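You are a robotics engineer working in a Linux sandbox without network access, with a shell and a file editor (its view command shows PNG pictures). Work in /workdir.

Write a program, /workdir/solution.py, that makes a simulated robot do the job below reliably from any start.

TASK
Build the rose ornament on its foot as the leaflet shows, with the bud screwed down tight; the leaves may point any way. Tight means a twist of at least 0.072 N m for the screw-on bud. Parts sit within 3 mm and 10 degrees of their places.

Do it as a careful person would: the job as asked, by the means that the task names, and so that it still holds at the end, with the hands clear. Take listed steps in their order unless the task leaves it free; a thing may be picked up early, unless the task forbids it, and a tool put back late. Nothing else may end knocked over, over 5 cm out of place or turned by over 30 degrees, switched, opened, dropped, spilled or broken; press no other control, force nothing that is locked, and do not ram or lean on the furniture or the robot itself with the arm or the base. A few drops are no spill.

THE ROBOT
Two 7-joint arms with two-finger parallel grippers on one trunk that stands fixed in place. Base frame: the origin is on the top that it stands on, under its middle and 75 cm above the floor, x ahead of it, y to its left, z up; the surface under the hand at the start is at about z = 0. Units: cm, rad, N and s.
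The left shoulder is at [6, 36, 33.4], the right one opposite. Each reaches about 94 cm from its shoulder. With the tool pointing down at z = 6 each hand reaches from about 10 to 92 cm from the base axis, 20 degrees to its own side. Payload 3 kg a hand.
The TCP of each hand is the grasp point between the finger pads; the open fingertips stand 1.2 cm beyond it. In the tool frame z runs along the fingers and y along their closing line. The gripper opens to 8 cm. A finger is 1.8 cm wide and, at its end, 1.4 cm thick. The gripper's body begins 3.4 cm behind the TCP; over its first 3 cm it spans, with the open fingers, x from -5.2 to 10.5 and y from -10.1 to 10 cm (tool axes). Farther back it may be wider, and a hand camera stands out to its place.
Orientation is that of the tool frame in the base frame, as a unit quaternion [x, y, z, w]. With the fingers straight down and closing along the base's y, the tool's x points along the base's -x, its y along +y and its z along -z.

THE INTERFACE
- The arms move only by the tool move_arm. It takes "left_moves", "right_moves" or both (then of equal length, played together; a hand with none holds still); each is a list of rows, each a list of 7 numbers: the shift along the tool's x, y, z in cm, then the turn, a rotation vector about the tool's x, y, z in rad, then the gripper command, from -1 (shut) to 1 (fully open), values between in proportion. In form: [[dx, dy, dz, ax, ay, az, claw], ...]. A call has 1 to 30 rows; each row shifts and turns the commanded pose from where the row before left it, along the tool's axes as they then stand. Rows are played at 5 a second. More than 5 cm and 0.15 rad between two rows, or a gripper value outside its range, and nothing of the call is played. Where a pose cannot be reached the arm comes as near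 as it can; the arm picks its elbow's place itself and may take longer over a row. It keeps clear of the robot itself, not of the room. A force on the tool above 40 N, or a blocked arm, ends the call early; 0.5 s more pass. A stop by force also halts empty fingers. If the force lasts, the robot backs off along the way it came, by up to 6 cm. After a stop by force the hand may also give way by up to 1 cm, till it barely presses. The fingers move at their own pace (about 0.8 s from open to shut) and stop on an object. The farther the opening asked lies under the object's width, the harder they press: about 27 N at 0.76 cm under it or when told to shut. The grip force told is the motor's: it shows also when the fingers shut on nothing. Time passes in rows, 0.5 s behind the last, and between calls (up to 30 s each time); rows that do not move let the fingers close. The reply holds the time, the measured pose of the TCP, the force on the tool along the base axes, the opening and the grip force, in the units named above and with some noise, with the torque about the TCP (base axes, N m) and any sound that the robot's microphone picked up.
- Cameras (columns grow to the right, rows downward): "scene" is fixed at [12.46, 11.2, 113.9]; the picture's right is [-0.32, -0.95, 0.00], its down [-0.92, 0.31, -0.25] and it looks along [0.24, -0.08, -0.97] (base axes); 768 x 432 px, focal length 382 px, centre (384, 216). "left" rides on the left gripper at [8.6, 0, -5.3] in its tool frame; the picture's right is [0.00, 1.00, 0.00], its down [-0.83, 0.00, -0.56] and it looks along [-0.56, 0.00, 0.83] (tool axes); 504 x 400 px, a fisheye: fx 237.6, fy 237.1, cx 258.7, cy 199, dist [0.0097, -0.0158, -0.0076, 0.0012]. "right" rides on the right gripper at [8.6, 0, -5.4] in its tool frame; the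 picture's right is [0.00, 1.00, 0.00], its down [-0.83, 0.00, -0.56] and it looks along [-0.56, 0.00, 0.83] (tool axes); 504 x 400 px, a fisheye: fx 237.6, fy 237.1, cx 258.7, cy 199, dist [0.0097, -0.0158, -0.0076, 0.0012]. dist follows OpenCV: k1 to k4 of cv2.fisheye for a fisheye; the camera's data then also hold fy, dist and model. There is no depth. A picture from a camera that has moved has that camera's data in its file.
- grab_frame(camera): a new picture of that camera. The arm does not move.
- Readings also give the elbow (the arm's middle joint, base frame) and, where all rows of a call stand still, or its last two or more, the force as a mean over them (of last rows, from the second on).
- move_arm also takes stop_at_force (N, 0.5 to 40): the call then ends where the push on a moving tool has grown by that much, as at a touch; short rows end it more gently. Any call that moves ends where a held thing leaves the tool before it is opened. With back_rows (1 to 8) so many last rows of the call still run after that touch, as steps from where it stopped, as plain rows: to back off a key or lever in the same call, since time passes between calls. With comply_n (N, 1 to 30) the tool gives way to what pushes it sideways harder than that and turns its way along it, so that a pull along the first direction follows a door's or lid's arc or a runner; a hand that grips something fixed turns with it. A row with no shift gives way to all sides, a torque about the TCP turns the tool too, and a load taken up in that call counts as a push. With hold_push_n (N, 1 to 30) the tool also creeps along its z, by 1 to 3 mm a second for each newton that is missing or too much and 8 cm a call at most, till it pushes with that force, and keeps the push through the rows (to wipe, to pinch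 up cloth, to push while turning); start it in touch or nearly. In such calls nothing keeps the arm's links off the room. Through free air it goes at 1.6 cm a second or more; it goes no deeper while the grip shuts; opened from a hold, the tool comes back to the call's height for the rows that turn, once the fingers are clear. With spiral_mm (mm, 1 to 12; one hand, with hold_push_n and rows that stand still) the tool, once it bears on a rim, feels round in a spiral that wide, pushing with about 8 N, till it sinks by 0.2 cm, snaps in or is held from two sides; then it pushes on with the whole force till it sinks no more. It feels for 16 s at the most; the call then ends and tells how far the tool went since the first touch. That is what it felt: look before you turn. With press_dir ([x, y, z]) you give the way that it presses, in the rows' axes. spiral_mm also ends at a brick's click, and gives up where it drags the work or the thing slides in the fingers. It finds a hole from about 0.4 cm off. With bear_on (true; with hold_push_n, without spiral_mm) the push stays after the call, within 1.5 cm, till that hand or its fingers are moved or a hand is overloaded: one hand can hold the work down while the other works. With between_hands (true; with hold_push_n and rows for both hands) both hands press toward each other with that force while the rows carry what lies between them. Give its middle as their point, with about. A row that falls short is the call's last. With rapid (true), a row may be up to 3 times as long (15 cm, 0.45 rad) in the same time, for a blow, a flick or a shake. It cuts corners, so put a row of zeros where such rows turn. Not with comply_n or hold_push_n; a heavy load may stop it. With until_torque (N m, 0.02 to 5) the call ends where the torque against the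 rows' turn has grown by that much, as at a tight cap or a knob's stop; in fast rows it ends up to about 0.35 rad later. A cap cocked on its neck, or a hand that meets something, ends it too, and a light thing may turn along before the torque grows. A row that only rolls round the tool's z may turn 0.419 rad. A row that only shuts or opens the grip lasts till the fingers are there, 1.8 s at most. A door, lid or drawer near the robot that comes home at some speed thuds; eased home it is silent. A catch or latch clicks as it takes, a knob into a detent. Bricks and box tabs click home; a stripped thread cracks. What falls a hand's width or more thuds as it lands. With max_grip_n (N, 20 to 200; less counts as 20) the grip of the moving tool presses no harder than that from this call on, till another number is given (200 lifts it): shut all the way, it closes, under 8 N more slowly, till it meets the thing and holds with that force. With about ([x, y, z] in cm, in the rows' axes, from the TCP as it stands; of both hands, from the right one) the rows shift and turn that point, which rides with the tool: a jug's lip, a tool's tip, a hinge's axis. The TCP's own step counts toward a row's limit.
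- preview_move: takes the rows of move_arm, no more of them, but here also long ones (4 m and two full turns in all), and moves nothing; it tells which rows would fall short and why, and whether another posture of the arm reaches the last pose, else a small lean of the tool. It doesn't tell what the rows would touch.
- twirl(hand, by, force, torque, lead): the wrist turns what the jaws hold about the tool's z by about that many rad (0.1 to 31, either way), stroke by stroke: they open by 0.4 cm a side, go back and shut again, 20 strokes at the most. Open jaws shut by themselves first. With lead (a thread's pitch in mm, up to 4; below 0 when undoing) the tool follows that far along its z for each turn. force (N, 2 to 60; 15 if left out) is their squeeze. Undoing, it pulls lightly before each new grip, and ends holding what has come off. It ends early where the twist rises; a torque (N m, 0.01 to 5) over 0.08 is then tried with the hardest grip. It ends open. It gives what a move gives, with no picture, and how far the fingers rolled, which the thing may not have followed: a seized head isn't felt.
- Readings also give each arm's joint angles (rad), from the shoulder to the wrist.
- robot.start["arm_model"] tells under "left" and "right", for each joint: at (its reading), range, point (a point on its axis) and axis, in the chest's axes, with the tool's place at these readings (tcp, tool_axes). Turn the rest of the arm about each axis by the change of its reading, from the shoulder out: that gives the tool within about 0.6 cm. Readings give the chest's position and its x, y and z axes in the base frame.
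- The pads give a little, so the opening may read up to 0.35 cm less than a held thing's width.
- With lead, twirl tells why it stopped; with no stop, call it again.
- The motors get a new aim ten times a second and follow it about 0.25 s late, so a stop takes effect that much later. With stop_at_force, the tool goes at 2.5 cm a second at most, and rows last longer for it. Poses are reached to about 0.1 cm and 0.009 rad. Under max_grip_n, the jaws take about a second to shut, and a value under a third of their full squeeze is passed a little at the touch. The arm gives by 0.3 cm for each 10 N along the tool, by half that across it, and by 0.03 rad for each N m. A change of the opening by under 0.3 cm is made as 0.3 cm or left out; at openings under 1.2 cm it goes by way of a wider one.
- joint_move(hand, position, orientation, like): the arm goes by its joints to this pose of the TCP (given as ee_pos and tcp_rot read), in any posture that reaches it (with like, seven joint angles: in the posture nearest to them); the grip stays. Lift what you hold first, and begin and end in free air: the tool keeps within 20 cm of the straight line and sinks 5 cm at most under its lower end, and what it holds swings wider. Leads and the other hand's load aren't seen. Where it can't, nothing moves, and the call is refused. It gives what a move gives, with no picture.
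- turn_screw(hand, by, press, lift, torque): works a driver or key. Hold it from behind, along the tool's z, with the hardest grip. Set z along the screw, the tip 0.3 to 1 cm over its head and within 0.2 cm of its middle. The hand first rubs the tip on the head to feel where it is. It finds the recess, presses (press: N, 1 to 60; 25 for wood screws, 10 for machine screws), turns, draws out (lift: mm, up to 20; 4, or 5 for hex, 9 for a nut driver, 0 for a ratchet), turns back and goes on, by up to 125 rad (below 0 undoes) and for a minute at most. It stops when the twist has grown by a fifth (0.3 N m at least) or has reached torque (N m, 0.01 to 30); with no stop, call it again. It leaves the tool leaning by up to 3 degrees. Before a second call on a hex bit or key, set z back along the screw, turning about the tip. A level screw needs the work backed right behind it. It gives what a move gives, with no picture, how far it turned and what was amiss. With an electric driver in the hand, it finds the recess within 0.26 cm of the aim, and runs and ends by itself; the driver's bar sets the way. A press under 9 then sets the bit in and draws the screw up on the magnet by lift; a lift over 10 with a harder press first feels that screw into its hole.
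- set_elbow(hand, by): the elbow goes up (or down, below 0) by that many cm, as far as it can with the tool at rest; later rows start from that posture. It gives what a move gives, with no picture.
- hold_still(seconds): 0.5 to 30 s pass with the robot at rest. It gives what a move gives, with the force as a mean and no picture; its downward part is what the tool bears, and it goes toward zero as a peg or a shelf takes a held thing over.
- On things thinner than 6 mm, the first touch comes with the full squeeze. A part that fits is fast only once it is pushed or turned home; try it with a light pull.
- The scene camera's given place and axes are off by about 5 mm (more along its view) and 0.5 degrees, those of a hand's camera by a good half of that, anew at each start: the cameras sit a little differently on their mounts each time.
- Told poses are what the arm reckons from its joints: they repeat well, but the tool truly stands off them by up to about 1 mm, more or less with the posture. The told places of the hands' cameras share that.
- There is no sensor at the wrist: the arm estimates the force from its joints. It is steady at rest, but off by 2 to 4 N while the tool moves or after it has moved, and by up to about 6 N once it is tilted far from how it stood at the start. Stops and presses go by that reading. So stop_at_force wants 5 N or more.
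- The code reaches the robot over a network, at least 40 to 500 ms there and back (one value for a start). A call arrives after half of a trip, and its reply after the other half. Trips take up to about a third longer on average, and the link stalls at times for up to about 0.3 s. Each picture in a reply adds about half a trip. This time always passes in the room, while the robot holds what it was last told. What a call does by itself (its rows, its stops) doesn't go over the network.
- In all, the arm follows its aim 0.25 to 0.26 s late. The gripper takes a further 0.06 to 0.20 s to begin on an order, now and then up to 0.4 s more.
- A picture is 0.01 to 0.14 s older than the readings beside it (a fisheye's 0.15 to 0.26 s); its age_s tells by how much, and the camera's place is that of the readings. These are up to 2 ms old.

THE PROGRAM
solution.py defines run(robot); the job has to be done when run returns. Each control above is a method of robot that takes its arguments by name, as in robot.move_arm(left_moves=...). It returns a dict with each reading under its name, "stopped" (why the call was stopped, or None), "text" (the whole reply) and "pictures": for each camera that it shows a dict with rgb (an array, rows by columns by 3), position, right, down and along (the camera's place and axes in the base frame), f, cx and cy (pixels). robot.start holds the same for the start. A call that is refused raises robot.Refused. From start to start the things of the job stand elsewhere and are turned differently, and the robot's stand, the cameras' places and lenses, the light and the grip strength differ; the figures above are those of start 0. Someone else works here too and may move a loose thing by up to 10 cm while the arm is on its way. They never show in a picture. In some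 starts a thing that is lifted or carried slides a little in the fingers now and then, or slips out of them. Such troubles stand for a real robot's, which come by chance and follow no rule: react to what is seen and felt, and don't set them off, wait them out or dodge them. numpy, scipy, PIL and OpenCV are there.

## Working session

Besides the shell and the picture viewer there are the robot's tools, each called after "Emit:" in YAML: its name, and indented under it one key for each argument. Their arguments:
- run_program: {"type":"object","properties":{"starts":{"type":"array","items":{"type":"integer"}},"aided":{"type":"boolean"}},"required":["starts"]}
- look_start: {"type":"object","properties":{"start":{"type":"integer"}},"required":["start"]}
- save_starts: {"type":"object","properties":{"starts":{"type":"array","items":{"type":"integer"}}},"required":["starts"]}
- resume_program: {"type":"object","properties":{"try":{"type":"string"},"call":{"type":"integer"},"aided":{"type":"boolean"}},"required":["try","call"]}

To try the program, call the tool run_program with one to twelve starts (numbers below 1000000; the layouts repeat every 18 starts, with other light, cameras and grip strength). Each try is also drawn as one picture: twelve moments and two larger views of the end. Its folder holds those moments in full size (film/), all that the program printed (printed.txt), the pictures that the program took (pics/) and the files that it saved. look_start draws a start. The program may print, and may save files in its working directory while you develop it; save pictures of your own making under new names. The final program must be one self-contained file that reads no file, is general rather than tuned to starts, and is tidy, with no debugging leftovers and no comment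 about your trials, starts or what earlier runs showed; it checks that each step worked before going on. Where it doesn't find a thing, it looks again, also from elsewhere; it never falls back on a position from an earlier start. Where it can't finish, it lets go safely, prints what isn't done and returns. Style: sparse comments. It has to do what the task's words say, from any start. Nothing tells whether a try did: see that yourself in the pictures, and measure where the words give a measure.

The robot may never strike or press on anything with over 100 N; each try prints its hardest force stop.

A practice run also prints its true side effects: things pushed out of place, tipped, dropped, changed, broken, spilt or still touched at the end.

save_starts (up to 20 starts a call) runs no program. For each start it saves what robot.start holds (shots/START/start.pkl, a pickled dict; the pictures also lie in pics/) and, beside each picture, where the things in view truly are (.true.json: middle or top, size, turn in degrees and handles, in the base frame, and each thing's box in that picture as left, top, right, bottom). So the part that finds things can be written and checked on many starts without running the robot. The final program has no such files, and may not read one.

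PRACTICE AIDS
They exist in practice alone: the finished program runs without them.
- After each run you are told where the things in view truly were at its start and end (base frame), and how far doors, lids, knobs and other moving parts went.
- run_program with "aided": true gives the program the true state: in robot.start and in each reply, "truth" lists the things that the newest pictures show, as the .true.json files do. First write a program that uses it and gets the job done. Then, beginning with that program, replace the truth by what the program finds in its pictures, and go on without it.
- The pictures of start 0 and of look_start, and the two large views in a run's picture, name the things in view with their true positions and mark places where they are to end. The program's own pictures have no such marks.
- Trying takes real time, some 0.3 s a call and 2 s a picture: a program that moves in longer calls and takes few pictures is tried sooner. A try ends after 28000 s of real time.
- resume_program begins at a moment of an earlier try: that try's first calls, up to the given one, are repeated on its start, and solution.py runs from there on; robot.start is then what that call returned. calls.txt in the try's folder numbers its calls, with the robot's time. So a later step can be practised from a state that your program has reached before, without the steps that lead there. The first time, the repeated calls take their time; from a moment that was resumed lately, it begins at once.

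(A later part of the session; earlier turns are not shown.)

```bash
cd /workdir; cat src/d_rig.py src/e_shape.py src/f_fit.py src/g_parts.py
```

```text
class Trouble(Exception):
    """A step did not go as planned."""


class Rig:
    """The robot's two arms: readings, plain moves, and planned travel among what has been seen."""

    def __init__(self, robot):
        self.robot = robot
        self.reading = robot.start
        self.arms = {hand: Arm(robot.start, hand) for hand in HANDS}
        self.claw = dict.fromkeys(HANDS, 1.0)
        self.mount = {hand: np.eye(4) for hand in HANDS}
        self.load = dict.fromkeys(HANDS)
        self.camera, self.table_tint = {}, {}
        for hand in HANDS:
            self.table_tint[hand] = commonest(tints(robot.start["pictures"][hand]["rgb"])[30:330:3, 60:440:3].reshape(-1, 2))
            self.camera[hand] = inv(self.tool(hand)) @ self._view(hand, robot.start).told
        self.obstacles = cKDTree([[0, 0, -50]])

    def tool(self, hand):
        return pose(Rotation.from_quat(self.reading[hand + "_tcp_rot"]).as_matrix(), self.reading[hand + "_ee_pos"])

    def joints(self, hand):
        return np.array(self.reading[hand + "_joint angles"])

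    def opening(self, hand):
        return self.reading[hand + "_grip_width"]

    def _view(self, hand, reply):
        return View(reply["pictures"][hand], self.tool(hand), self.opening(hand), self.mount[hand], self.table_tint[hand])

    def look(self, hand):
        self.reading = self.robot.hold_still(seconds=0.5)
        return self._view(hand, self.robot.grab_frame(camera=hand))

    def play(self, hand, rows, **options):
        rows = [[float(v) for v in row] for row in rows]
        for i in range(0, len(rows), 30):
            self.reading = self.robot.move_arm(**{hand + "_moves": rows[i:i + 30]}, **options)
            if self.reading["stopped"]:
                return False
        return True

    def rows(self, hand, way, step):
        here, rows = self.tool(hand), []
        for goal in way:
            far, turn = gap(here, goal)
            n = max(1, math.ceil(far / step), math.ceil(turn / min(0.14, 0.05 * step + 0.02)))
            poses = [blend(here, goal, i / n) for i in range(n + 1)]
            for a, b in zip(poses, poses[1:]):
                d = inv(a) @ b
                rows.append([*d[:3, 3], *rotvec(d[:3, :3]), self.claw[hand]])
            here = goal
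        return rows

    def line(self, hand, *way, step=3.0, **options):
        """Straight through the given poses. True if the last one was reached."""
        done = self.play(hand, self.rows(hand, way, step), **options)
        far, turn = gap(self.tool(hand), way[-1])
        return done and far < 0.5 and turn < 0.05

    def jaws(self, hand, opening, **options):
        self.claw[hand] = float(np.clip(opening / 4 - 1, -1, 1))
        self.play(hand, [[0] * 6 + [self.claw[hand]]], **options)
        return self.opening(hand)

    def clearance(self, hand, q, near_work=False, others=None):
        """The least gap of each posture to the robot itself, the table and what stands on it."""
        arm, twin = self.arms[hand], self.arms[other(hand)]
        balls, radius, link = arm.balls(q), arm.radius, arm.link
        if self.load[hand] is not None and not near_work:
            centre, size = self.load[hand]
            balls = np.concatenate([balls, apply(arm.tool_at(q), [centre])], 1)
            radius, link = np.append(radius, size), np.append(link, 7)

        def between(a, ra, b, rb):
            return (np.linalg.norm(a[:, :, None] - b[:, None], axis=-1) - ra[:, None] - rb).min((1, 2))

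        far, near, moving = link >= 6, link <= 2, link >= 2
        gaps = [between(balls[:, far], radius[far], balls[:, near], radius[near])]
        if others is None:
            others = self.joints(other(hand))
        margin = np.where(twin.link == 0, -2.5, 0) + (2.0 if near_work else 4.2)
        gaps.append(between(balls[:, moving], radius[moving], twin.balls(others), twin.radius + margin))
        gaps.append(between(balls[:, moving], radius[moving], MAST[None], np.full(len(MAST), 5.0)))
        outer = (link >= 3) & ((radius > 4.2) | (not near_work))
        gaps.append((balls[:, outer, 2] - radius[outer]).min(1) - 1)
        gaps.append((self.obstacles.query(balls[:, outer], distance_upper_bound=15)[0] - radius[outer]).min(1))
        return np.min(gaps, 0)

    def _free(self, hand, a, b, least):
        n = 2 + int(np.abs(b - a).max() / 0.06)
        return self.clearance(hand, np.linspace(a, b, n)).min() >= least

    def follow(self, hand, q, way):
        """The postures that the arm passes when it goes from q straight through the poses."""
        arm, passed, good = self.arms[hand], [], np.ones(len(q), bool)
        for goals in way:
            q, found = arm.solve(goals, q, rounds=7, relax=False)
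            good &= found
            passed.append(q)
        return np.stack(passed, 1), good

    def route(self, hand, goal):
        arm, here = self.arms[hand], self.joints(hand)
        least = min(1.5, *(self.clearance(hand, [here, goal]) - 0.3))
        if self._free(hand, here, goal, least):
            return [goal]
        stops = []
        for q in (here, goal):
            T = arm.tool_at(q)[0]
            out = unit((T[:3, 3] - arm.shoulder) * [1, 1, 0])
            tries = np.array([shifted(T, max(4, z - T[2, 3]) * Z + r * out) for z in (20, 32, 42) for r in (0, 10)])
            raised, found = arm.solve(tries, np.tile(q, (len(tries), 1)), rounds=20, relax=False)
            stops.append([q] + [r for r in raised[found] if self._free(hand, q, r, least)])
        pairs = sorted(((a, b) for a in stops[0] for b in stops[1]),
                       key=lambda ab: np.abs(np.diff([here, *ab, goal], axis=0)).max(1).sum())
        for by_rest in (False, True):
            for a, b in pairs:
                way = [a, self.rest(hand, (a[6] + b[6]) / 2), b] if by_rest else [a, b]
                if all(self._free(hand, u, v, least) for u, v in zip(way, way[1:])):
                    return [q for q in way if q is not here and q is not goal] + [goal]
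        return None

    def rest(self, hand, roll=None):
        return np.array([-0.1, -0.75, 0, 2.2, 0, 1.45, self.joints(hand)[6] if roll is None else roll])

    def travel(self, hand, goal):
        """By the joints to a posture, on a way that is clear."""
        way = self.route(hand, goal)
        if way is None:
            raise Trouble("no clear way for the %s arm" % hand)
        for stop in way:
            here = self.joints(hand)
            n = math.ceil((np.abs(stop - here) * [1, 1, 1, 1, 0.7, 0.7, 0.3]).max() / 0.7 + 1e-6)
            for q in np.linspace(here, stop, n + 1)[1:]:
                T = self.arms[hand].tool_at(q)[0]
                try:
                    self.reading = self.robot.joint_move(
                        hand=hand, position=T[:3, 3].tolist(),
                        orientation=Rotation.from_matrix(T[:3, :3]).as_quat().tolist(), like=q.tolist())
                except self.robot.Refused as refusal:
                    raise Trouble("the %s arm can't go there: %s" % (hand, refusal))
                if self.reading["stopped"]:
                    raise Trouble("the %s arm was stopped: %s" % (hand, self.reading["stopped"]))

    def aim(self, hand, target, eye, roll=0.0):
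        """The tool's pose with which its camera, at eye, has the target in the middle of the picture."""
        z = unit(np.subtract(target, eye))
        y = heading(roll) if abs(z[2]) > 0.999 else rot(roll * z) @ (z * [1, 1, 0] + Z)
        return pose(frame(z, y), eye) @ inv(self.camera[hand])


MAST = np.array([[-2 - 0.2 * z, 0, z] for z in range(4, 110, 5)])


def lathe(profile, sides=20, bore=None):
    """A surface of revolution from (radius, z) points; those within bore become a pentagon's flats."""
    angle = np.linspace(0, 2 * math.pi, sides + 1)
    rings = []
    for r, z in profile:
        if bore is not None and r <= bore:
            side = np.floor(angle / FIFTH + 1e-9)
            share = (angle / FIFTH - side)[:, None]
            a, b = (np.column_stack([np.cos(k * FIFTH), np.sin(k * FIFTH)]) for k in (side, side + 1))
            ring = r / math.cos(FIFTH / 2) * (a + share * (b - a))
        else:
            ring = r * np.column_stack([np.cos(angle), np.sin(angle)])
        rings.append(np.column_stack([ring, np.full(sides + 1, z)]))
    return np.array(rings)


def tube(outer, inner, height, keyed=False):
    return lathe([(inner, 0), (outer, 0), (outer, height), (inner, height), (inner, 0)], 20, inner if keyed else None)


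def leaf(reach, widths, heights, sag, thickness):
    """A leaf along x, as a flat tube round its midrib."""
    across = np.array([0, 0.6, 1, 1, 0.6, 0, -0.6, -1, -1, -0.6, 0])
    lower = np.array([0, 0, 0, 1, 1, 1, 1, 1, 0, 0, 0])
    x = np.linspace(*reach, len(widths))[:, None]
    y = np.array(widths)[:, None] * across
    z = np.polyval(np.polyfit(np.linspace(*reach, len(heights)), heights, len(heights) - 1), x)
    return np.stack(np.broadcast_arrays(x, y, z - sag * y * y - thickness * lower), -1)[:, ::-1]


def wall(curve, t):
    """Points (radius, z) and outward normals on a cup's wall, a cubic Bezier curve."""
    c, t = np.reshape(curve, (4, 2)), np.asarray(t, float)[..., None]
    point = (1 - t) ** 3 * c[0] + 3 * t * (1 - t) ** 2 * c[1] + 3 * t * t * (1 - t) * c[2] + t ** 3 * c[3]
    along = unit((1 - t) ** 2 * (c[1] - c[0]) + 2 * t * (1 - t) * (c[2] - c[1]) + t * t * (c[3] - c[2]))
    return point, along[..., ::-1] * [1, -1]


def petal(curve, outline, cupping, spiral, thickness):
    """A petal along x: up its outer face and down its inner one."""
    v = np.array([-1, -0.88, -0.66, -0.35, 0, 0.35, 0.66, 0.88, 1])
    top = np.array([*outline[::-1], 1, *outline])
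    t = np.array([0, 0.25, 0.45, 0.65, 0.83, 1, 1, 0.83, 0.65, 0.45, 0.25, 0])[:, None] * top
    point, normal = wall(curve, t)
    point = point + normal * (thickness * np.repeat([0.5, -0.5], 6))[:, None, None]
    radius = point[..., 0] + t * (spiral * v - cupping * v * v)
    angle = v * (FIFTH / 2 + 0.02)
    return np.stack([radius * np.cos(angle), radius * np.sin(angle), point[..., 1]], -1)


def round_about(patch, count, start=0.0):
    return [patch @ rot((start + 2 * math.pi * k / count) * Z).T for k in range(count)]


class Shape:
    """A triangle mesh made of grids of points, with the edges that a camera can see on it."""

    def __init__(self, patches, colour, fold=0):
        self.patches, self.colour, self.fold = patches, colour, fold
        points, faces = [], []
        for patch in patches:
            flat = patch.reshape(-1, 3)
            same = np.array([min(near) for near in cKDTree(flat).query_ball_point(flat, 1e-6)])
            index = (same + sum(map(len, points))).reshape(patch.shape[:2])
            a, b, c, d = index[:-1, :-1], index[:-1, 1:], index[1:, 1:], index[1:, :-1]
            faces += [np.stack(corners, -1).reshape(-1, 3) for corners in ((a, b, c), (a, c, d))]
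            points.append(flat)
        self.points, faces = np.concatenate(points), np.concatenate(faces)
        corner = self.points[faces]
        normals = np.cross(corner[:, 1] - corner[:, 0], corner[:, 2] - corner[:, 0])
        area = np.linalg.norm(normals, axis=1) / 2
        self.faces, self.normals, area = faces[area > 1e-7], unit(normals[area > 1e-7]), area[area > 1e-7]
        sides = {}
        for i, face in enumerate(self.faces.tolist()):
            for k in range(3):
                sides.setdefault(tuple(sorted((face[k], face[k - 1]))), []).append(i)
        ends = np.array([edge for edge, both in sides.items() if len(both) == 2])
        pairs = np.array([both for both in sides.values() if len(both) == 2])
        bend = np.einsum("ij,ij->i", self.normals[pairs[:, 0]], self.normals[pairs[:, 1]])
        ends, pairs, bend = (a[bend < 0.99999] for a in (ends, pairs, bend))
        length = np.linalg.norm(self.points[ends[:, 0]] - self.points[ends[:, 1]], axis=1)
        cuts = np.maximum(1, np.round(length / 0.3)).astype(int)
        which = np.repeat(np.arange(len(ends)), cuts)
        self.ends, self.pairs, self.sharp = ends[which], pairs[which], bend[which] < 0.2
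        self.share = np.concatenate([(np.arange(n) + 0.5) / n for n in cuts])[:, None]
        self.length = (length / cuts)[which]
        self.marks = self.marks_on(self.points)
        self.along = unit(self.points[self.ends[:, 1]] - self.points[self.ends[:, 0]])
        self.middle = np.array([0, 0, (self.points[:, 2].min() + self.points[:, 2].max()) / 2])
        self.radius = np.linalg.norm(self.points - self.middle, axis=1).max()
        rng = np.random.default_rng(0)
        picked = rng.choice(len(area), int(40 * area.sum()), p=area / area.sum())
        cloud = np.einsum("nk,nkj->nj", rng.dirichlet([1, 1, 1], len(picked)), self.points[self.faces[picked]])
        cloud = np.concatenate([self.marks[self.sharp], cloud])
        self.cloud = cloud[np.sort(np.unique(np.round(cloud / 0.3), axis=0, return_index=True)[1])]

    def marks_on(self, points):
        return points[self.ends[:, 0]] * (1 - self.share) + points[self.ends[:, 1]] * self.share

    def depth(self, eye, rays):
        """How far each ray from the eye goes till it meets the shape."""
        corner = self.points[self.faces] - eye
        height = np.einsum("ij,ij->i", corner[:, 0], self.normals)
        front = height < 0
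        corner, rays = corner[front].astype(np.float32), rays.astype(np.float32)
        hit = np.ones((len(rays), len(corner)), bool)
        for k in range(3):
            hit &= rays @ np.cross(corner[:, k], corner[:, k - 1] - corner[:, k]).T >= 0
        ray, face = np.nonzero(hit)
        out = np.full(len(rays), np.inf)
        slope = np.einsum("ij,ij->i", rays[ray], self.normals[front][face])
        np.minimum.at(out, ray, height[front][face] / np.minimum(slope, -1e-9))
        return out

    def edges(self, view, T, inner=False, hiding=()):
        """The marks that lie on a visible edge, their pixels and normals, and which are on the outline."""
        eye = apply(inv(T), [view.eye])[0]
        facing = np.einsum("nkj,nj->nk", self.normals[self.pairs], eye - self.marks) > 0
        rim = facing[:, 0] != facing[:, 1]
        index = np.flatnonzero(rim | (self.sharp & facing[:, 0]) if inner else rim)
        points = apply(T, self.marks[index])
        seen = view.sees(points)
        index, points = index[seen], points[seen]
        pixels = view.project(points)
        tangent = (view.project(points + 0.01 * self.along[index] @ T[:3, :3].T) - pixels) / 0.01
        normal = unit(tangent[:, ::-1] * [1, -1])
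        faces = self.faces[self.pairs[index, facing[index, 1].astype(int)]]
        toward = view.project(apply(T, self.points[faces].mean(1))) - pixels
        normal *= -np.sign(np.einsum("ij,ij->i", normal, toward))[:, None]
        rays = view.rays(pixels + 0.6 * normal)
        far = np.linalg.norm(points - view.eye, axis=1)
        behind = self.depth(eye, rays @ T[:3, :3]) - far
        outline = np.isinf(behind)
        keep = outline | (behind > np.where(rim[index], 0.4, -0.15)) if inner else outline.copy()
        for shape, U in hiding:
            beyond = shape.depth(apply(inv(U), [view.eye])[0], rays @ U[:3, :3]) - far
            keep &= beyond > -0.15
            outline &= np.isinf(beyond) | (shape.colour != self.colour)
        weight = np.minimum(1, np.linalg.norm(tangent, axis=1) * self.length[index] / 4)
        keep &= (weight > 0.03) & (outline | inner)
        return index[keep], pixels[keep], normal[keep], outline[keep], weight[keep]


def find_edges(view, colour, pixels, normals, outline, reach):
    """Where along each normal the picture has the edge, and how sure that is."""
    step = 0.5 if reach < 6 else 1.0
    pad = int(2 / step)
    offsets = np.arange(-int(reach / step) - pad, int(reach / step) + pad + 1) * step
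    places = pixels[:, None] + offsets[:, None] * normals[:, None]
    side = normals[:, None, ::-1] * [0.8, -0.8]
    profile = sum(sample(view.smooth, places + k * side) for k in (-1, 0, 1)) / 3
    slope = np.linalg.norm(profile[:, 2:] - profile[:, :-2], axis=-1)[:, pad - 1:len(offsets) - pad - 1] / (2 * step)
    level = np.linalg.norm(profile, axis=-1)[:, pad:-pad] + 60
    strength = slope / (slope + 0.04 * level)
    if colour is not None:
        inside = sample(view.mask(colour), places)
        change = np.clip(inside[:, :-2 * pad] - inside[:, 2 * pad:], 0, 1)
        strength *= np.where(outline[:, None], change, 0.7)
    offsets = offsets[pad:-pad]
    peak = np.zeros(slope.shape, bool)
    peak[:, 1:-1] = (slope[:, 1:-1] >= slope[:, :-2]) & (slope[:, 1:-1] > slope[:, 2:])
    best = (strength * peak * np.exp(-(offsets / reach) ** 2)).argmax(1).clip(1, len(offsets) - 2)
    rows = np.arange(len(best))
    a, b, c = (slope[rows, best + k] for k in (-1, 0, 1))
    shift = np.clip(0.5 * (a - c) / np.minimum(a - 2 * b + c, -1e-6), -1, 1)
    return offsets[best] + step * shift, ramp((strength * peak)[rows, best], 0.08, 0.45)


def nudged(T, about, by):
    """T shifted by by[:3] and turned by by[3:] about a point of the body."""
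    centre = apply(T, [about])[0]
    turn = rot(by[3:])
    return pose(turn @ T[:3, :3], centre + by[:3] + turn @ (T[:3, 3] - centre))


def fit(shape, T, views, reaches=(8, 5, 3, 2, 2), inner=False, spread=(2, 2, 2, 1, 1, 1), hiding=()):
    """Moves the shape until its edges lie on those in the views. Returns the pose and the share that matched."""
    moved, stiffness, score = np.zeros(6), np.diag(1 / np.square(spread)), 0.0
    for reach in reaches:
        slopes, errors, weights, counted = [], [], [], []
        centre = apply(T, [shape.middle])[0]
        for view in views:
            index, pixels, normals, outline, weight = shape.edges(view, T, inner and reach <= 3, hiding)
            if len(index) < 4:
                continue
            offset, sure = find_edges(view, shape.colour, pixels, normals, outline, reach)
            points = apply(T, shape.marks[index])
            d = np.stack([np.einsum("ij,ij->i", view.project(points + 0.01 * e) - pixels, normals) / 0.01
                          for e in (X, Y, Z)], 1)
            slopes.append(np.concatenate([d, np.cross(points - centre, d)], 1))
            errors.append(offset)
            weights.append(weight * sure)
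            counted.append(weight * outline)
        if not slopes:
            return T, 0.0
        J, e, w, n = (np.concatenate(a) for a in (slopes, errors, weights, counted))
        by = np.zeros(6)
        for scale in (0.6, 0.3, 0.2):
            W = J.T * (w / (1 + ((e - J @ by) / max(0.5, scale * reach)) ** 2))
            by = np.linalg.solve(W @ J + stiffness, W @ e - stiffness @ moved)
        moved += by
        T = nudged(T, shape.middle, by)
        good = (w > 0) * np.exp(-((e - J @ by) / 1.3) ** 2)
        score = float(n @ good / (n.sum() + 2))
    return T, score


def cup_shape(curve, phase):
    petals = round_about(petal(curve, (0.97, 0.895, 0.79, 0.7), 0.0, 0.145, 0.24), 5, phase)
    return Shape([tube(1.47, 0.665, 1.19, True)] + petals, "pink", 5)


WALLS = {"large cup": (1.1, 0.15, 5.17, -0.18, 4.52, 2.96, 5.99, 4.47),
         "medium cup": (1.1, 0.15, 4.04, 0.04, 3.19, 2.66, 4.44, 4.36),
         "small cup": (1.1, 0.15, 2.85, -0.04, 2.31, 2.28, 2.94, 4.05)}
SHAPES = {
    "long sleeve": Shape([tube(1.14, 0.845, 3.96)], "green"),
    "leaf collar": Shape([tube(1.3, 0.84, 1.75)] + round_about(leaf(
        (1.0, 6.79), (0.09, 0.84, 1.4, 1.63, 1.5, 1.1, 0.54, 0.02), (0.51, 1.54, 1.94, 1.59), -0.03, 0.23), 2), "green", 2),
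    "short sleeve": Shape([tube(1.14, 0.845, 2.46)], "green"),
    "sepal star": Shape([tube(1.56, 0.66, 1.57, True)] + round_about(leaf(
        (1.45, 3.95), (0.12, 0.62, 0.84, 0.75, 0.41, 0.02), (1.05, 1.28, 1.15), -0.05, 0.26), 5, FIFTH / 2), "green", 5),
    "large cup": cup_shape(WALLS["large cup"], 0),
    "medium cup": cup_shape(WALLS["medium cup"], FIFTH / 2),
    "small cup": cup_shape(WALLS["small cup"], 0),
    "bud": Shape([lathe([(0, 1), (0.31, 1), (0.31, 0), (1.19, 0), (1.45, 0.5), (1.53, 1.2), (1.59, 2.2), (1.62, 3.4),
                         (1.6, 4.6), (1.29, 6), (0.72, 6), (0.72, 6.28), (0, 6.28)])], "crimson"),
    "foot": Shape([lathe([(5.56, 0), (5.56, 0.55), (5.34, 1.46), (4.64, 1.86), (2.5, 1.9), (0, 2)], 40)], "white"),
    "stem": Shape([lathe([(0.635, 2.2), (0.635, 15.63), (0, 15.63)], 5, 0.635),
                   lathe([(0.63, 15.63), (0.35, 16.44), (0.35, 17.44), (0, 17.44)], 12)], None, 5),
}
```

```bash
cd /workdir; cat x_base.py x_screw.py; cat t_fing.py t_yaw.py data.py; cat t_show.py
```

```text
import pickle, sys
TRUE = {'ornament foot':'foot','long stem sleeve':'long sleeve','leaf collar':'leaf collar','short stem sleeve':'short sleeve','sepal star':'sepal star','large petal cup':'large cup','medium petal cup':'medium cup','small petal cup':'small cup','screw-on bud':'bud'}
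DOWN = np.diag([-1., 1, -1])
np.set_printoptions(precision=2, suppress=True, linewidth=200)
class Exp:
    def __init__(s, robot):
        sys.stdout = open('log.txt', 'w', buffering=1)
        class Shim:
            start = robot.start if len(robot.start['pictures']) > 2 else pickle.load(open('/workdir/shots/0/start.pkl', 'rb'))
        s.robot, s.rig, s.S, s.t = robot, Rig(Shim), [], {}
        s.rig.robot = robot
        s.rig.reading = robot.hold_still(seconds=0.5)
        s.rig.claw = {h: float(np.clip(s.rig.opening(h) / 4 - 1, -1, 1)) for h in HANDS}
        import sys as _s; _s.path.insert(0, '/workdir')
        from truth import truth
        s.note(truth(0).values())
        s.note(robot.start.get('truth'))
        m = {'left': np.array([-0.122, -0.133, -0.912, -0.0029, 0.0081, -0.004]), 'right': np.array([0.028, 0.043, 0.299, -0.001, 0, -0.002])}
        s.rig.mount = {h: pose(rot(m[h][3:]), m[h][:3]) for h in HANDS}
        col = lambda x, y, r, h: [[x + a, y + b, z] for a in np.arange(-r, r + .1) for b in np.arange(-r, r + .1) for z in np.arange(0, h + .1) if a * a + b * b <= r * r]
        s.rig.obstacles = cKDTree(col(48, -34.5, 3, 18) + col(25, -57, 12, 10) + col(51, -61, 9, 28) + col(21.7, -1.9, 1, 18) + [[57 + z * 0.73, y, z] for y in range(-3, 40) for z in range(27)])
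    def note(s, truth):
        for t in truth or []:
            if t['name'] in TRUE:
                s.t[TRUE[t['name']]] = t
    def snap(s, hand, tag):
        s.rig.reading = s.robot.hold_still(seconds=0.5)
        r = s.robot.grab_frame(camera=hand)
        v = s.rig._view(hand, r)
        s.S.append(dict(tag=tag, hand=hand, pic=dict(r['pictures'][hand]), tool=v.tool, opening=v.opening, q=s.rig.joints(hand), truth=r.get('truth')))
        s.note(r.get('truth'))
        pickle.dump(s.S, open('store.pkl', 'wb'))
        return v
    def true_pose(s, name):
        t = s.t[name]; sh = SHAPES[name]
        R = rot((t['yaw'] + 18 * (sh.fold == 5)) * DEG * Z)
        c = np.array(t['centre'], float) + rot(t['yaw'] * DEG * Z) @ Y * {'sepal star': 0.38}.get(name, 0)
        return pose(R, [c[0], c[1], t['foot_top_z'][0]])
    def say(s, tag, hand, name=None):
        r = s.rig.reading
        t = s.t.get(name, {})
        print(' ', tag, np.array(r[hand + '_ee_pos']), 'F', r[hand + '_wrist_force'], 'M', r[hand + '_moment'], 'w', r[hand + '_grip_width'], r[hand + '_gripper_force'], r['stopped'], [t.get(k) for k in ('centre', 'yaw', 'tilt', 'foot_top_z')], 't', r['clock'], r.get('sound'))
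    def best(s, hand, sets):
        arm = s.rig.arms[hand]
        sets = np.array(sets)
        q, ok = arm.postures(sets[:, 0])
        passed, good = s.rig.follow(hand, q, [sets[:, i] for i in range(1, sets.shape[1]) for _ in range(2)])
        cost = np.where(ok & good, arm.strain(q) + arm.strain(passed[:, -1]), np.inf)
        cost += 100 * (np.minimum(s.rig.clearance(hand, q) - 0.5, s.rig.clearance(hand, passed[:, -1], True)) < 0.5)
        return q, cost
def pinch(name, t=0.99, lean=None):
    p, n = wall(WALLS[name], 0.88)
    a = {'large cup': 31, 'medium cup': 22, 'small cup': 12}[name] * DEG
    z = np.array([-math.sin(a), 0, -math.cos(a)])
    ph = FIFTH / 2 * (name == 'medium cup')
    return [pose(rot((ph + k * FIFTH) * Z)) @ pose(frame(z, sgn * X), np.array([p[0], 0, p[1]]) - 0.7 * z) for k in range(5) for sgn in (1, -1)]
def run(robot):
    e = Exp(robot); rig = e.rig; hand = 'left'
    T = rig.tool(hand); T[:3, 3] = [21.7, -1.9, 21.4]
    rig.line(hand, T)
    def state(tag):
        r = robot.grab_frame(camera=hand); e.note(r.get('truth'))
        g = rig.reading
        print(tag, 'q7 %.3f' % rig.joints(hand)[6], 'Mz', g['left_moment'][2], 'F', g['left_wrist_force'], 'bud', e.t['bud']['yaw'], e.t['bud']['foot_top_z'], 'foot', e.t['foot']['yaw'], e.t['foot']['centre'], 'w', g['left_grip_width'], [l for l in g['text'].split('\n') if not l.startswith(('left', 'right', 'chest', 'clock'))])
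    rig.reading = robot.twirl(hand=hand, by=3.3, force=15, torque=0.1, lead=1.4)
    state('twirl')
    rig.jaws(hand, 0, max_grip_n=30)
    state('grip')
    for k in range(26):
        a = 0.15 if k < 4 else 0.06
        rig.play(hand, [[0, 0, a * 0.022, 0, 0, a, -1]] + [[0] * 6 + [-1]] * 3)
        state('turn')
    for k in range(14):
        rig.play(hand, [[0, 0, 0, 0, 0, -0.04, -1]] + [[0] * 6 + [-1]] * 3)
        state('back')
from data import *
INST,P,MOUNT,OFF=pickle.load(open('ba1.pkl','rb'))
def mountT(m): return pose(rot(m[3:]),m[:3])
def pad_marks(opening,p):
    half,thick,back,front,far=p
    s=np.linspace(0.15,0.85,8)[:,None]
    y0,y1=opening/2,opening/2+thick
    c=np.array([[half,y0,front],[half,y1,front],[half,y1,back],[-far,y1,back],[-far,y0,back]])
    a=np.concatenate([u+s*(v-u) for u,v in zip(c,c[1:])]); d=np.repeat(unit(np.diff(c,axis=0)),8,0)
    return np.concatenate([a,a*[1,-1,1]]),np.concatenate([d,d*[-1,1,-1]])
def calibrate(views,p,raw=False):
    v=views[0]; v.T=v.told
    grey=np.log(np.mean([u.smooth.sum(-1) for u in views],0)+30)
    a,d=pad_marks(v.opening,p); a=apply(v.tool,a); d=d@v.tool[:3,:3].T
    px=v.project(a); n=unit((v.project(a+0.01*d)-px)[:,::-1]*[1,-1])
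    mid=v.project(a.reshape(2,-1,3).mean(1)).repeat(32,0)
    if ((px-mid)*n).sum()<0: n=-n
    g=np.stack(np.meshgrid(*[np.arange(-6,7)]*3),-1).reshape(-1,3)
    best=np.zeros(3)
    for step,r in ((0.2,3),(0.06,1.5),(0.015,0.8)):
        tries=best+step*g
        px=v.project(a-tries[:,None]@v.T[:3,:3].T)
        sc=np.minimum(sample(grey,px+r*n)-sample(grey,px-r*n),0.6).mean(1)
        w=np.exp((sc-sc.max())/0.01); best=w@tries/w.sum()
    return best,sc.max()
D=[]
for r in RUNS:
    S=load(r)
    for h in HANDS: D.append(([s['view'] for s in S if s['hand']==h and s['tag']=='survey'],MOUNT[r][h]))
from scipy.optimize import minimize
def ev(p,show=False):
    E=[];Sc=[]
    for vs,m in D:
        b,sc=calibrate(vs,p); 
        q=np.array([0,-1.5,11.]); E.append((q-b)-apply(inv(mountT(m)),[q])[0]); Sc.append(sc)
    E=np.array(E)*10
    print(np.round(p,3),'mean',E.mean(0).round(2),'std',E.std(0).round(2),'max',np.abs(E).max(0).round(2),'sc',np.mean(Sc).round(3),np.min(Sc).round(3))
    return E
for p in ([.88,.9,-.5,.95,.88],[.88,.9,-.5,1.0,.88],[.88,.9,-.45,.95,.88],[.88,.9,-.55,.95,.88],[.88,.95,-.5,.95,.88],[.88,.9,-.5,.95,.95],[.88,.9,-.5,.95,.8],[.95,.9,-.5,.95,.88]): ev(p)
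from data import *
import sys
INST,P,MOUNT,OFF=pickle.load(open('ba1.pkl','rb'))
def mountT(m): return pose(rot(m[3:]),m[:3])
YAWS=np.arange(72)*DEG
def facet_votes(view,foot,low=9,high=15.2,R=0.78,blur=1.0,floor=0.02):
    to=(view.eye-foot)*[1,1,0]; far=np.linalg.norm(to); to=to/far; side=np.cross(Z,to)
    u=np.arange(-44,45)*0.025
    a=YAWS[:,None]+np.arange(5)*FIFTH-math.atan2(to[1],to[0])
    at=R*np.sin(a)*far/(far-R*np.cos(a))
    seen=far*np.cos(np.maximum(np.abs(wrap(a))-FIFTH/2,0))>R*math.cos(FIFTH/2)
    shifts=np.arange(-6,7)*0.02
    votes=np.zeros((len(shifts),72))
    for z in np.arange(high,low+1,-2):
        axis=foot+np.arange(z-2,z,0.1)[:,None]*Z
        if not view.sees(axis,0.9).all(): continue
        strip=np.log(sample(view.smooth,view.project(axis[:,None]+u[:,None]*side))+20)
        slope=np.median(np.gradient(strip,axis=1),0)
        width=blur*np.linalg.norm(axis[10]-view.eye)/view.focal[0]
        B=np.exp(-0.5*((u-(at+shifts[:,None,None])[...,None])/width)**2)*seen[...,None]
        B=np.concatenate([B,np.broadcast_to([u<-0.7,np.abs(u)<0.7,u>0.7],B.shape[:2]+(3,len(u)))],2)
        b=B@slope
        explained=(b*np.linalg.solve(B@np.swapaxes(B,2,3)+0.05*np.eye(8),b)).sum((2,3))
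        total=(slope**2).sum()
        votes-=np.log(total*(1+floor)-explained)
    return votes.max(0)
D=[]
for r in RUNS:
    S=load(r,{h:mountT(MOUNT[r][h]) for h in HANDS})
    g=INST[r][0]; foot=g['T'][:3,3]; t=g['t']
    close=[s['view'] for s in S if s['tag']=='ornament foot']
    rest=[S[i]['view'] for i in g['v'] if S[i]['tag']!='ornament foot' and np.linalg.norm(S[i]['view'].eye-foot-12*Z)<30]
    D.append((foot,t,close,rest))
for kw in [{},dict(blur=0.85),dict(blur=1.2),dict(R=0.76),dict(R=0.8),dict(floor=0.005),dict(low=5)]:
    E=[]
    for foot,t,close,rest in D[1:]:
        f=lambda vs:(sum(facet_votes(v,foot,**kw) for v in vs)+np.zeros(72))
        d=lambda sc:int(round((sc.argmax()-t['yaw']-18+36)%72-36))
        E.append([d(f([v])) for v in close]+[d(f(close)),d(f(rest))])
    E=np.array(E); print(kw,'each',sorted(np.abs(E[:,:3].ravel()).tolist())[16::2],'close',E[:,3],'rest',E[:,4])
import pickle,glob,re,os
from lib import *
def load(run,mounts=None):
    S=pickle.load(open(run+'/store.pkl','rb'))
    tint={h:commonest(np.concatenate([tints(s['pic']['rgb'])[30:330:3,60:440:3].reshape(-1,2) for s in S if s['hand']==h and s['tag']=='survey'])) for h in HANDS}
    for s in S:
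        s['view']=View(s['pic'],s['tool'],s['opening'],np.eye(4) if mounts is None else mounts[s['hand']],tint[s['hand']])
        s['true']={t['name']:t for t in s['truth'] or []}
    return S
RUNS=[r for r in ['runs/005_start0']+sorted(glob.glob('runs/006_*')) if glob.glob(r+'/store.pkl')]
def overlay(view,items,centre=None,half=None,n=320,inner=True):
    if centre is None:
        sh,T=items[0]; centre=apply(T,[sh.middle])[0]; half=sh.radius*1.15+0.5
    c=view.project(centre); h=half/np.linalg.norm(centre-view.eye)*view.focal[0]*1.05
    k=n/(2*h); M=np.array([[-k,0,n/2+k*c[0]],[0,-k,n/2+k*c[1]]])
    im=cv2.warpAffine(view.rgb,M,(n,n),flags=cv2.INTER_CUBIC)
    for sh,T in items:
        idx,px,nr,out,w=sh.edges(view,T,inner,[i for i in items if i[0] is not sh])
        for p,o in zip(px@M[:,:2].T+M[:,2],out):
            cv2.circle(im,(int(p[0]*16),int(p[1]*16)),14,(255,255,0) if o else (0,255,255),-1,cv2.LINE_AA,4)
    return im
import sys,pickle,cv2,numpy as np
from viz import sheet
S=pickle.load(open(sys.argv[1]+'/store.pkl','rb'))
ims=[]
for i,s in enumerate(S):
    if any(s['tag']==t or (t.endswith('*') and s['tag'].startswith(t[:-1])) or t==str(i) for t in sys.argv[3:]):
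        im=s['pic']['rgb'][::-1,::-1].copy()[:, 20:484]; cv2.putText(im,'%d %s'%(i,s['tag']),(3,390),0,0.6,(255,255,0),2); ims.append(im)
sheet(ims,int(sys.argv[2]),'m0.png')
```

```bash
cd /workdir; cat x_phys.py x_phys2.py; cat truth.py viz.py; head -40 truths.txt; ls runs; ls shots
```

```text
def run(robot):
    e = Exp(robot); rig = e.rig
    rig.travel('right', rig.rest('right')); rig.travel('left', rig.rest('left'))
    around = lambda z, angles, tilt=0: [pose(rot(a * DEG * Z) @ DOWN @ rot(tilt * DEG * Y), [0, 0, z]) for a in angles]
    plan = [('long sleeve', 'left', around(3.3, range(0, 360, 30), 40), 3.6), ('leaf collar', 'right', around(1.7, (0, 180)), 3.8),
            ('short sleeve', 'right', around(2.4, range(0, 360, 30)), 3.6), ('sepal star', 'right', around(2.1, range(0, 360, 36)), 4.2),
            ('large cup', 'left', pinch('large cup'), 1.8), ('medium cup', 'right', pinch('medium cup'), 1.6), ('small cup', 'left', pinch('small cup'), 1.4)]
    last = 'right'
    for name, hand, grasps, wide in plan:
        print(name)
        if hand != last:
            rig.travel(last, rig.rest(last))
        last = hand
        sh = SHAPES[name]
        for k in range(2):
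            T = e.true_pose(name)
            q, cost = e.best(hand, [[T @ G @ pose(None, [0, 0, -8]), T @ G] for G in grasps])
            i = cost.argmin(); G = grasps[i]
            print('  grasp', i, cost[i], q[i], (T @ G)[:3, 0])
            rig.travel(hand, q[i])
            v = e.snap(hand, 'pre ' + name)
            if gap(T, e.true_pose(name))[0] < 0.3:
                break
        T, sc = fit(sh, T, [v], inner=True, spread=(1, 1, 0.01, 0.003, 0.003, 0.2 if sh.fold else 1e-4))
        print('  fit', T[:3, 3], e.true_pose(name)[:3, 3], gap(T, e.true_pose(name)), sc)
        rig.jaws(hand, wide)
        rig.line(hand, T @ G @ pose(None, [0, 0, -2]))
        rig.line(hand, T @ G, step=0.5, stop_at_force=6)
        e.snap(hand, 'at ' + name); e.say('at', hand, name)
        rig.jaws(hand, 0, max_grip_n=20)
        e.snap(hand, 'shut ' + name); e.say('shut', hand, name)
        rig.line(hand, shifted(rig.tool(hand), 3 * Z), shifted(rig.tool(hand), 10 * Z))
        v = e.snap(hand, 'held ' + name); e.say('held', hand, name)
        U, sc = fit(sh, rig.tool(hand) @ inv(G), [v], inner=True, spread=(1, 1, 1, .2, .2, 0.2 if sh.fold else 1e-4))
        G2 = inv(U) @ rig.tool(hand)
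        print('  in hand', U[:3, 3], U[:3, 2], (inv(G2) @ G)[:3, 3], rotvec((inv(G2) @ G)[:3, :3]) / DEG, sc)
        if 'cup' in name:
            G = G2
        f = e.t['foot']
        foot = pose(rot((f['yaw'] + 18) * DEG * Z), [*f['centre'][:2], 0])
        goals = [foot @ pose(rot(k * FIFTH * Z)) for k in range(5)]
        seat = {'long sleeve': 2.4, 'leaf collar': 6.4, 'short sleeve': 8.2, 'sepal star': 10.7, 'large cup': 12.3, 'medium cup': 13.5, 'small cup': 14.7}[name]
        low = max(seat, 13.0 - G[2, 3]) if 'cup' not in name else seat - 0.5
        q, cost = e.best(hand, [[shifted(g, 19 * Z) @ G, shifted(g, low * Z) @ G] for g in goals])
        i = cost.argmin(); g = goals[i]
        print('  place', i, cost[i], q[i])
        rig.line(hand, shifted(rig.tool(hand), (24 - rig.tool(hand)[2, 3]) * Z))
        rig.travel(hand, q[i])
        e.snap(hand, 'over ' + name); e.say('over', hand, name)
        for z in (16.6, 15.2, low):
            ok = rig.line(hand, shifted(g, z * Z) @ G, step=0.4, stop_at_force=6)
            e.say('down raw %.1f' % z, hand)
            e.snap(hand, 'down ' + name); e.say('down %.1f' % z, hand, name)
            if not ok:
                break
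        rig.jaws(hand, wide - 0.3)
        print(rig.reading['text'][-300:])
        e.snap(hand, 'open ' + name); e.say('open', hand, name)
        rig.line(hand, rig.tool(hand) @ pose(None, [0, 0, -3]), shifted(rig.tool(hand) @ pose(None, [0, 0, -3]), 7 * Z))
        e.snap(hand, 'done ' + name); e.say('done', hand, name); e.say('foot', hand, 'foot')
        rig.jaws(hand, 8)
def run(robot):
    e = Exp(robot); rig = e.rig
    around = lambda z, angles, tilt=0: [pose(rot(a * DEG * Z) @ DOWN @ rot(tilt * DEG * Y), [0, 0, z]) for a in angles]
    plan = [('long sleeve', 'left', around(3.3, range(0, 360, 30), 40), 3.6), ('leaf collar', 'right', around(1.7, (0, 180)), 3.8),
            ('short sleeve', 'right', around(2.4, range(0, 360, 30)), 3.6), ('sepal star', 'right', around(2.1, range(0, 360, 36)), 4.2),
            ('large cup', 'left', pinch('large cup'), 1.8), ('medium cup', 'right', pinch('medium cup'), 1.7), ('small cup', 'left', pinch('small cup'), 1.7)]
    last = 'left'
    for name, hand, grasps, wide in plan[5:]:
        print(name)
        if hand != last:
            rig.travel(last, rig.rest(last))
        last = hand
        sh = SHAPES[name]
        for k in range(2):
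            T = e.true_pose(name)
            q, cost = e.best(hand, [[T @ G @ pose(None, [0, 0, -8]), T @ G] for G in grasps])
            i = cost.argmin(); G = grasps[i]
            print('  grasp', i, cost[i], q[i], (T @ G)[:3, 0])
            rig.travel(hand, q[i])
            v = e.snap(hand, 'pre ' + name)
            if gap(T, e.true_pose(name))[0] < 0.3:
                break
        T, sc = fit(sh, T, [v], inner=True, spread=(1, 1, 0.01, 0.003, 0.003, 0.2 if sh.fold else 1e-4))
        print('  fit', T[:3, 3], e.true_pose(name)[:3, 3], gap(T, e.true_pose(name)), sc)
        rig.jaws(hand, wide)
        rig.line(hand, T @ G @ pose(None, [0, 0, -2]))
        rig.line(hand, T @ G, step=0.5, stop_at_force=6)
        e.snap(hand, 'at ' + name); e.say('at', hand, name)
        rig.jaws(hand, 0, max_grip_n=20)
        e.snap(hand, 'shut ' + name); e.say('shut', hand, name)
        rig.line(hand, shifted(rig.tool(hand), 3 * Z), shifted(rig.tool(hand), 10 * Z))
        v = e.snap(hand, 'held ' + name); e.say('held', hand, name)
        U, sc = fit(sh, rig.tool(hand) @ inv(G), [v], inner=True, spread=(1, 1, 1, .2, .2, 0.2 if sh.fold else 1e-4))
        G2 = inv(U) @ rig.tool(hand)
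        print('  in hand', U[:3, 3], U[:3, 2], (inv(G2) @ G)[:3, 3], rotvec((inv(G2) @ G)[:3, :3]) / DEG, sc)
        if 'cup' in name:
            G = G2
        f = e.t['foot']
        foot = pose(rot((f['yaw'] + 18) * DEG * Z), [*f['centre'][:2], 0])
        goals = [foot @ pose(rot(k * FIFTH * Z)) for k in range(5)]
        seat = {'long sleeve': 2.4, 'leaf collar': 6.4, 'short sleeve': 8.2, 'sepal star': 10.7, 'large cup': 12.3, 'medium cup': 13.85, 'small cup': 15.0}[name]
        low = max(seat, 13.0 - G[2, 3]) if 'cup' not in name else seat + 0.1
        q, cost = e.best(hand, [[shifted(g, 19 * Z) @ G, shifted(g, low * Z) @ G] for g in goals])
        i = cost.argmin(); g = goals[i]
        print('  place', i, cost[i], q[i])
        rig.line(hand, shifted(rig.tool(hand), (24 - rig.tool(hand)[2, 3]) * Z))
        rig.travel(hand, q[i])
        e.snap(hand, 'over ' + name); e.say('over', hand, name)
        for z in (16.6, low):
            ok = rig.line(hand, shifted(g, z * Z) @ G, step=0.4, stop_at_force=6)
            e.say('down raw %.1f' % z, hand)
            e.snap(hand, 'down ' + name); e.say('down %.1f' % z, hand, name)
            if not ok:
                break
        rig.jaws(hand, wide - 0.3)
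        e.snap(hand, 'open ' + name); e.say('open', hand, name)
        rig.line(hand, rig.tool(hand) @ pose(None, [0, 0, -3]), shifted(rig.tool(hand) @ pose(None, [0, 0, -3]), 7 * Z))
        e.snap(hand, 'done ' + name); e.say('done', hand, name); e.say('foot', hand, 'foot')
        rig.jaws(hand, 8)

    rig.travel('left', rig.rest('left'))
    sh = SHAPES['bud']; name = 'bud'
    R = frame([-0.11, -0.99, 0], Z); T = pose(R, np.array([21.5, -15.1, 2.5]) - R @ sh.middle)
    grasps = [pose(rot(a * DEG * Z) @ DOWN @ rot(t * DEG * Y), [0, 0, 4.0]) for a in range(0, 360, 10) for t in (75, 90)]
    grasps = [G for G in grasps if (T @ G)[2, 2] < -0.96]
    for hand in ('right', 'left'):
        q, cost = e.best(hand, [[T @ G @ pose(None, [0, 0, -8]), T @ G] for G in grasps])
        print(hand, cost)
        if cost.min() < 50:
            break
    i = cost.argmin(); G = grasps[i]
    rig.travel(hand, q[i])
    v = e.snap(hand, 'pre bud')
    T, sc = fit(sh, T, [v], inner=True, spread=(1, 1, 0.05, .05, .05, .05))
    print('fit', T[:3, 3], T[:3, 2], sc, G[:3, 0])
    rig.jaws(hand, 5)
    rig.line(hand, T @ G @ pose(None, [0, 0, -2]))
    rig.line(hand, T @ G, step=0.5, stop_at_force=6)
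    rig.jaws(hand, 0, max_grip_n=20)
    rig.line(hand, shifted(rig.tool(hand), 3 * Z), shifted(rig.tool(hand), 15 * Z))
    v = e.snap(hand, 'held bud'); e.say('held', hand, name)
    U, sc = fit(sh, rig.tool(hand) @ inv(G), [v], inner=True, spread=(1, 1, 1, .2, .2, .2))
    G2 = inv(U) @ rig.tool(hand)
    print('  in hand', (inv(G2) @ G)[:3, 3], rotvec((inv(G2) @ G)[:3, :3]) / DEG, sc)
    goals = [pose(rot(a * DEG * Z), [21.7, -1.9, 0]) for a in range(0, 360, 15)]
    q, cost = e.best(hand, [[shifted(g, 21 * Z) @ G2, shifted(g, 16 * Z) @ G2] for g in goals])
    i = cost.argmin(); g = goals[i]
    print(cost, q[i])
    rig.load[hand] = (np.zeros(3), 5)
    rig.travel(hand, q[i])
    e.snap(hand, 'over bud'); e.say('over', hand, name)
    rig.line(hand, shifted(g, 18 * Z) @ G2)
    rig.line(hand, shifted(g, 16 * Z) @ G2, step=0.2, stop_at_force=6)
    e.say('down raw', hand)
    e.snap(hand, 'down bud'); e.say('down', hand, name)
    rig.jaws(hand, 5)
    e.snap(hand, 'open bud'); e.say('open', hand, name)
    rig.line(hand, rig.tool(hand) @ pose(None, [0, 0, -6]))
    robot.hold_still(seconds=3)
    e.snap(hand, 'done bud'); e.say('done', hand, name)
import json,glob
NAMES=['ornament foot','long stem sleeve','leaf collar','short stem sleeve','sepal star','large petal cup','medium petal cup','small petal cup','screw-on bud']
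def truth(s):
    out={}
    for f in sorted(glob.glob(f'/workdir/shots/{s}/pics/*.true.json')):
        for t in json.load(open(f))['things']:
            out.setdefault(t['name'],t)
    return out
if __name__=='__main__':
    import pickle
    for s in range(18):
        T=truth(s)
        d=pickle.load(open(f'shots/{s}/start.pkl','rb'))
        print('==',s,d['left_ee_pos'],d['right_ee_pos'],d['chest position'],d['pictures']['scene']['position'])
        for n,t in T.items():
            print('  ',n,t['centre'],t.get('size'),t.get('yaw'),t.get('tilt'),t.get('foot_top_z'))
import numpy as np, cv2, pickle
def project(pic, P):
    P = np.asarray(P, float)
    M = np.array([pic['right'], pic['down'], pic['along']])
    c = (P - pic['position']) @ M.T
    r = np.hypot(c[..., 0], c[..., 1]) + 1e-12
    th = np.arctan2(r, c[..., 2]); k = pic['dist']; t2 = th * th
    td = th * (1 + t2 * (k[0] + t2 * (k[1] + t2 * (k[2] + t2 * k[3]))))
    return np.stack([pic['cx'] + pic['f'] * td * c[..., 0] / r, pic['cy'] + pic['fy'] * td * c[..., 1] / r], -1)
def rectify(pic, tgt, half, n=400, up=None):
    tgt = np.asarray(tgt, float)
    z = tgt - pic['position']; z /= np.linalg.norm(z)
    x = np.cross(z, [0, 0, 1.0]) if abs(z[2]) < 0.97 else np.cross(z, [1.0, 0, 0])
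    x /= np.linalg.norm(x); y = np.cross(z, x)
    g = np.linspace(-half, half, n)
    P = tgt + g[None, :, None] * x + g[:, None, None] * y
    uv = project(pic, P).astype(np.float32)
    return cv2.remap(pic['rgb'], uv[..., 0], uv[..., 1], cv2.INTER_CUBIC)
def sheet(ims, cols, name):
    h = max(i.shape[0] for i in ims); w = max(i.shape[1] for i in ims)
    W = np.zeros((h * ((len(ims) + cols - 1) // cols), w * cols, 3), np.uint8)
    for i, im in enumerate(ims):
        W[i // cols * h:i // cols * h + im.shape[0], i % cols * w:i % cols * w + im.shape[1]] = im
    cv2.imwrite(name, W[..., ::-1])
== 0 [48.48, -1.45, 35.75] [45.24, -42.91, 36.13] [0.01, 0.02, 33.39] [ 12.46  11.2  113.9 ]
   ornament foot [21.7, -1.9, 8.7] [11.2, 11.2, 17.5] 71.0 0 [0.0, 17.5]
   long stem sleeve [20.0, 24.7, 2.9] [2.3, 2.2, 4.0] -90.0 0 [0.9, 4.9]
   leaf collar [35.8, -14.5, 1.9] [13.6, 3.2, 2.0] 8.0 0 [0.9, 2.9]
   short stem sleeve [31.1, -22.7, 2.2] [2.3, 2.2, 2.5] -177.0 0 [0.9, 3.4]
   sepal star [22.1, 13.6, 1.7] [7.6, 7.3, 1.6] -12.0 0 [0.9, 2.5]
   large petal cup [35.8, 38.7, 3.2] [11.6, 11.7, 4.6] -127.0 0 [0.9, 5.5]
   medium petal cup [35.7, -36.6, 3.1] [8.6, 8.7, 4.4] -112.0 0 [0.9, 5.3]
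   small petal cup [33.4, 17.1, 2.9] [5.8, 5.9, 4.1] -123.0 0 [0.9, 5.0]
   screw-on bud [21.5, -15.1, 2.5] [3.2, 3.2, 6.2] 1.0 89 [0.6, 4.3]
   glue nozzle [48.0, -34.5, 16.9] None None None None
   glue bottle collar [48.0, -34.5, 15.0] [2.9, 2.8, 1.6] -128.0 0 [14.2, 15.8]
   bird house ornament [50.9, -60.7, 13.8] [15.3, 5.0, 27.6] -144.0 0 [0.0, 27.7]
   glue bottle [48.0, -34.5, 7.8] [6.1, 4.1, 15.5] -128.0 0 [0.0, 15.5]
   oval sign [50.0, -59.5, 9.1] [8.6, 0.3, 6.5] -144.0 0 [5.8, 12.3]
   orange [64.7, -52.6, 10.6] [8.3, 8.3, 8.3] -41.0 97 [4.5, 16.6]
== 1 [59.04, -2.42, 30.28] [35.07, -47.93, 26.38] [-0.0, -0.0, 33.41] [14.89 82.92 53.59]
   ornament foot [23.7, -1.8, 8.7] [11.2, 11.2, 17.5] -3.0 0 [0.0, 17.5]
   long stem sleeve [19.1, 26.2, 2.9] [2.3, 2.2, 4.0] -174.0 0 [0.9, 4.9]
   leaf collar [21.0, -31.9, 1.9] [13.6, 3.2, 2.0] -81.0 0 [0.9, 2.9]
   short stem sleeve [18.9, -43.3, 2.2] [2.3, 2.2, 2.5] -10.0 0 [0.9, 3.4]
   sepal star [21.1, 13.6, 1.7] [7.6, 7.3, 1.6] -59.0 0 [0.9, 2.5]
   large petal cup [30.9, 34.0, 3.2] [11.6, 11.7, 4.6] -125.0 0 [0.9, 5.5]
   medium petal cup [35.5, -36.1, 3.1] [8.6, 8.7, 4.4] 170.0 0 [0.9, 5.3]
   small petal cup [33.4, 12.5, 2.9] [5.8, 5.9, 4.1] 130.0 0 [0.9, 5.0]
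   screw-on bud [27.3, -16.6, 2.5] [3.2, 3.2, 6.2] -75.0 89 [0.2, 4.8]
   glue nozzle [48.0, -34.5, 16.9] None None None None
   glue bottle collar [48.0, -34.5, 15.0] [2.9, 2.8, 1.6] -128.0 0 [14.2, 15.8]
   thirty second key [20.7, -55.9, 9.9] None None None None
   nail lamp [24.9, -56.4, 5.0] [21.0, 19.7, 9.9] -90.0 0 [0.0, 9.9]
   sixty second key [20.7, -58.9, 9.9] None None None None
   bird house ornament [50.9, -60.7, 13.8] [15.3, 5.0, 27.6] -144.0 0 [0.0, 27.7]
   oval sign [50.0, -59.5, 9.1] [8.6, 0.3, 6.5] -144.0 0 [5.8, 12.3]
== 2 [51.56, 2.34, 30.75] [49.73, -44.49, 30.06] [-0.02, -0.0, 33.38] [  5.35 -89.03  50.2 ]
   ornament foot [21.6, 0.0, 8.7] [11.2, 11.2, 17.5] -44.0 0 [0.0, 17.5]
   long stem sleeve [23.8, 32.7, 2.9] [2.3, 2.2, 4.0] 138.0 0 [0.9, 4.9]
   leaf collar [25.6, -20.4, 1.9] [13.6, 3.2, 2.0] 2.0 0 [0.9, 2.9]
   short stem sleeve [25.1, -29.6, 2.2] [2.3, 2.2, 2.5] -90.0 0 [0.9, 3.4]
   sepal star [19.8, 15.6, 1.7] [7.6, 7.3, 1.6] 131.0 0 [0.9, 2.5]
   large petal cup [35.2, 37.0, 3.2] [11.6, 11.7, 4.6] -22.0 0 [0.9, 5.5]
002_start0
003_start0
004_start0
005_start0
006_start19
006_start20
006_start21
006_start22
006_start23
006_start24
006_start25
006_start26
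006_start27
006_start28
006_start29
006_start30
007_start0
008_start0
009_start0
010_start0
011_start0
012_start0
013_start0
014_start0
0
1
10
11
12
13
14
15
16
17
2
3
4
5
6
7
8
9
```

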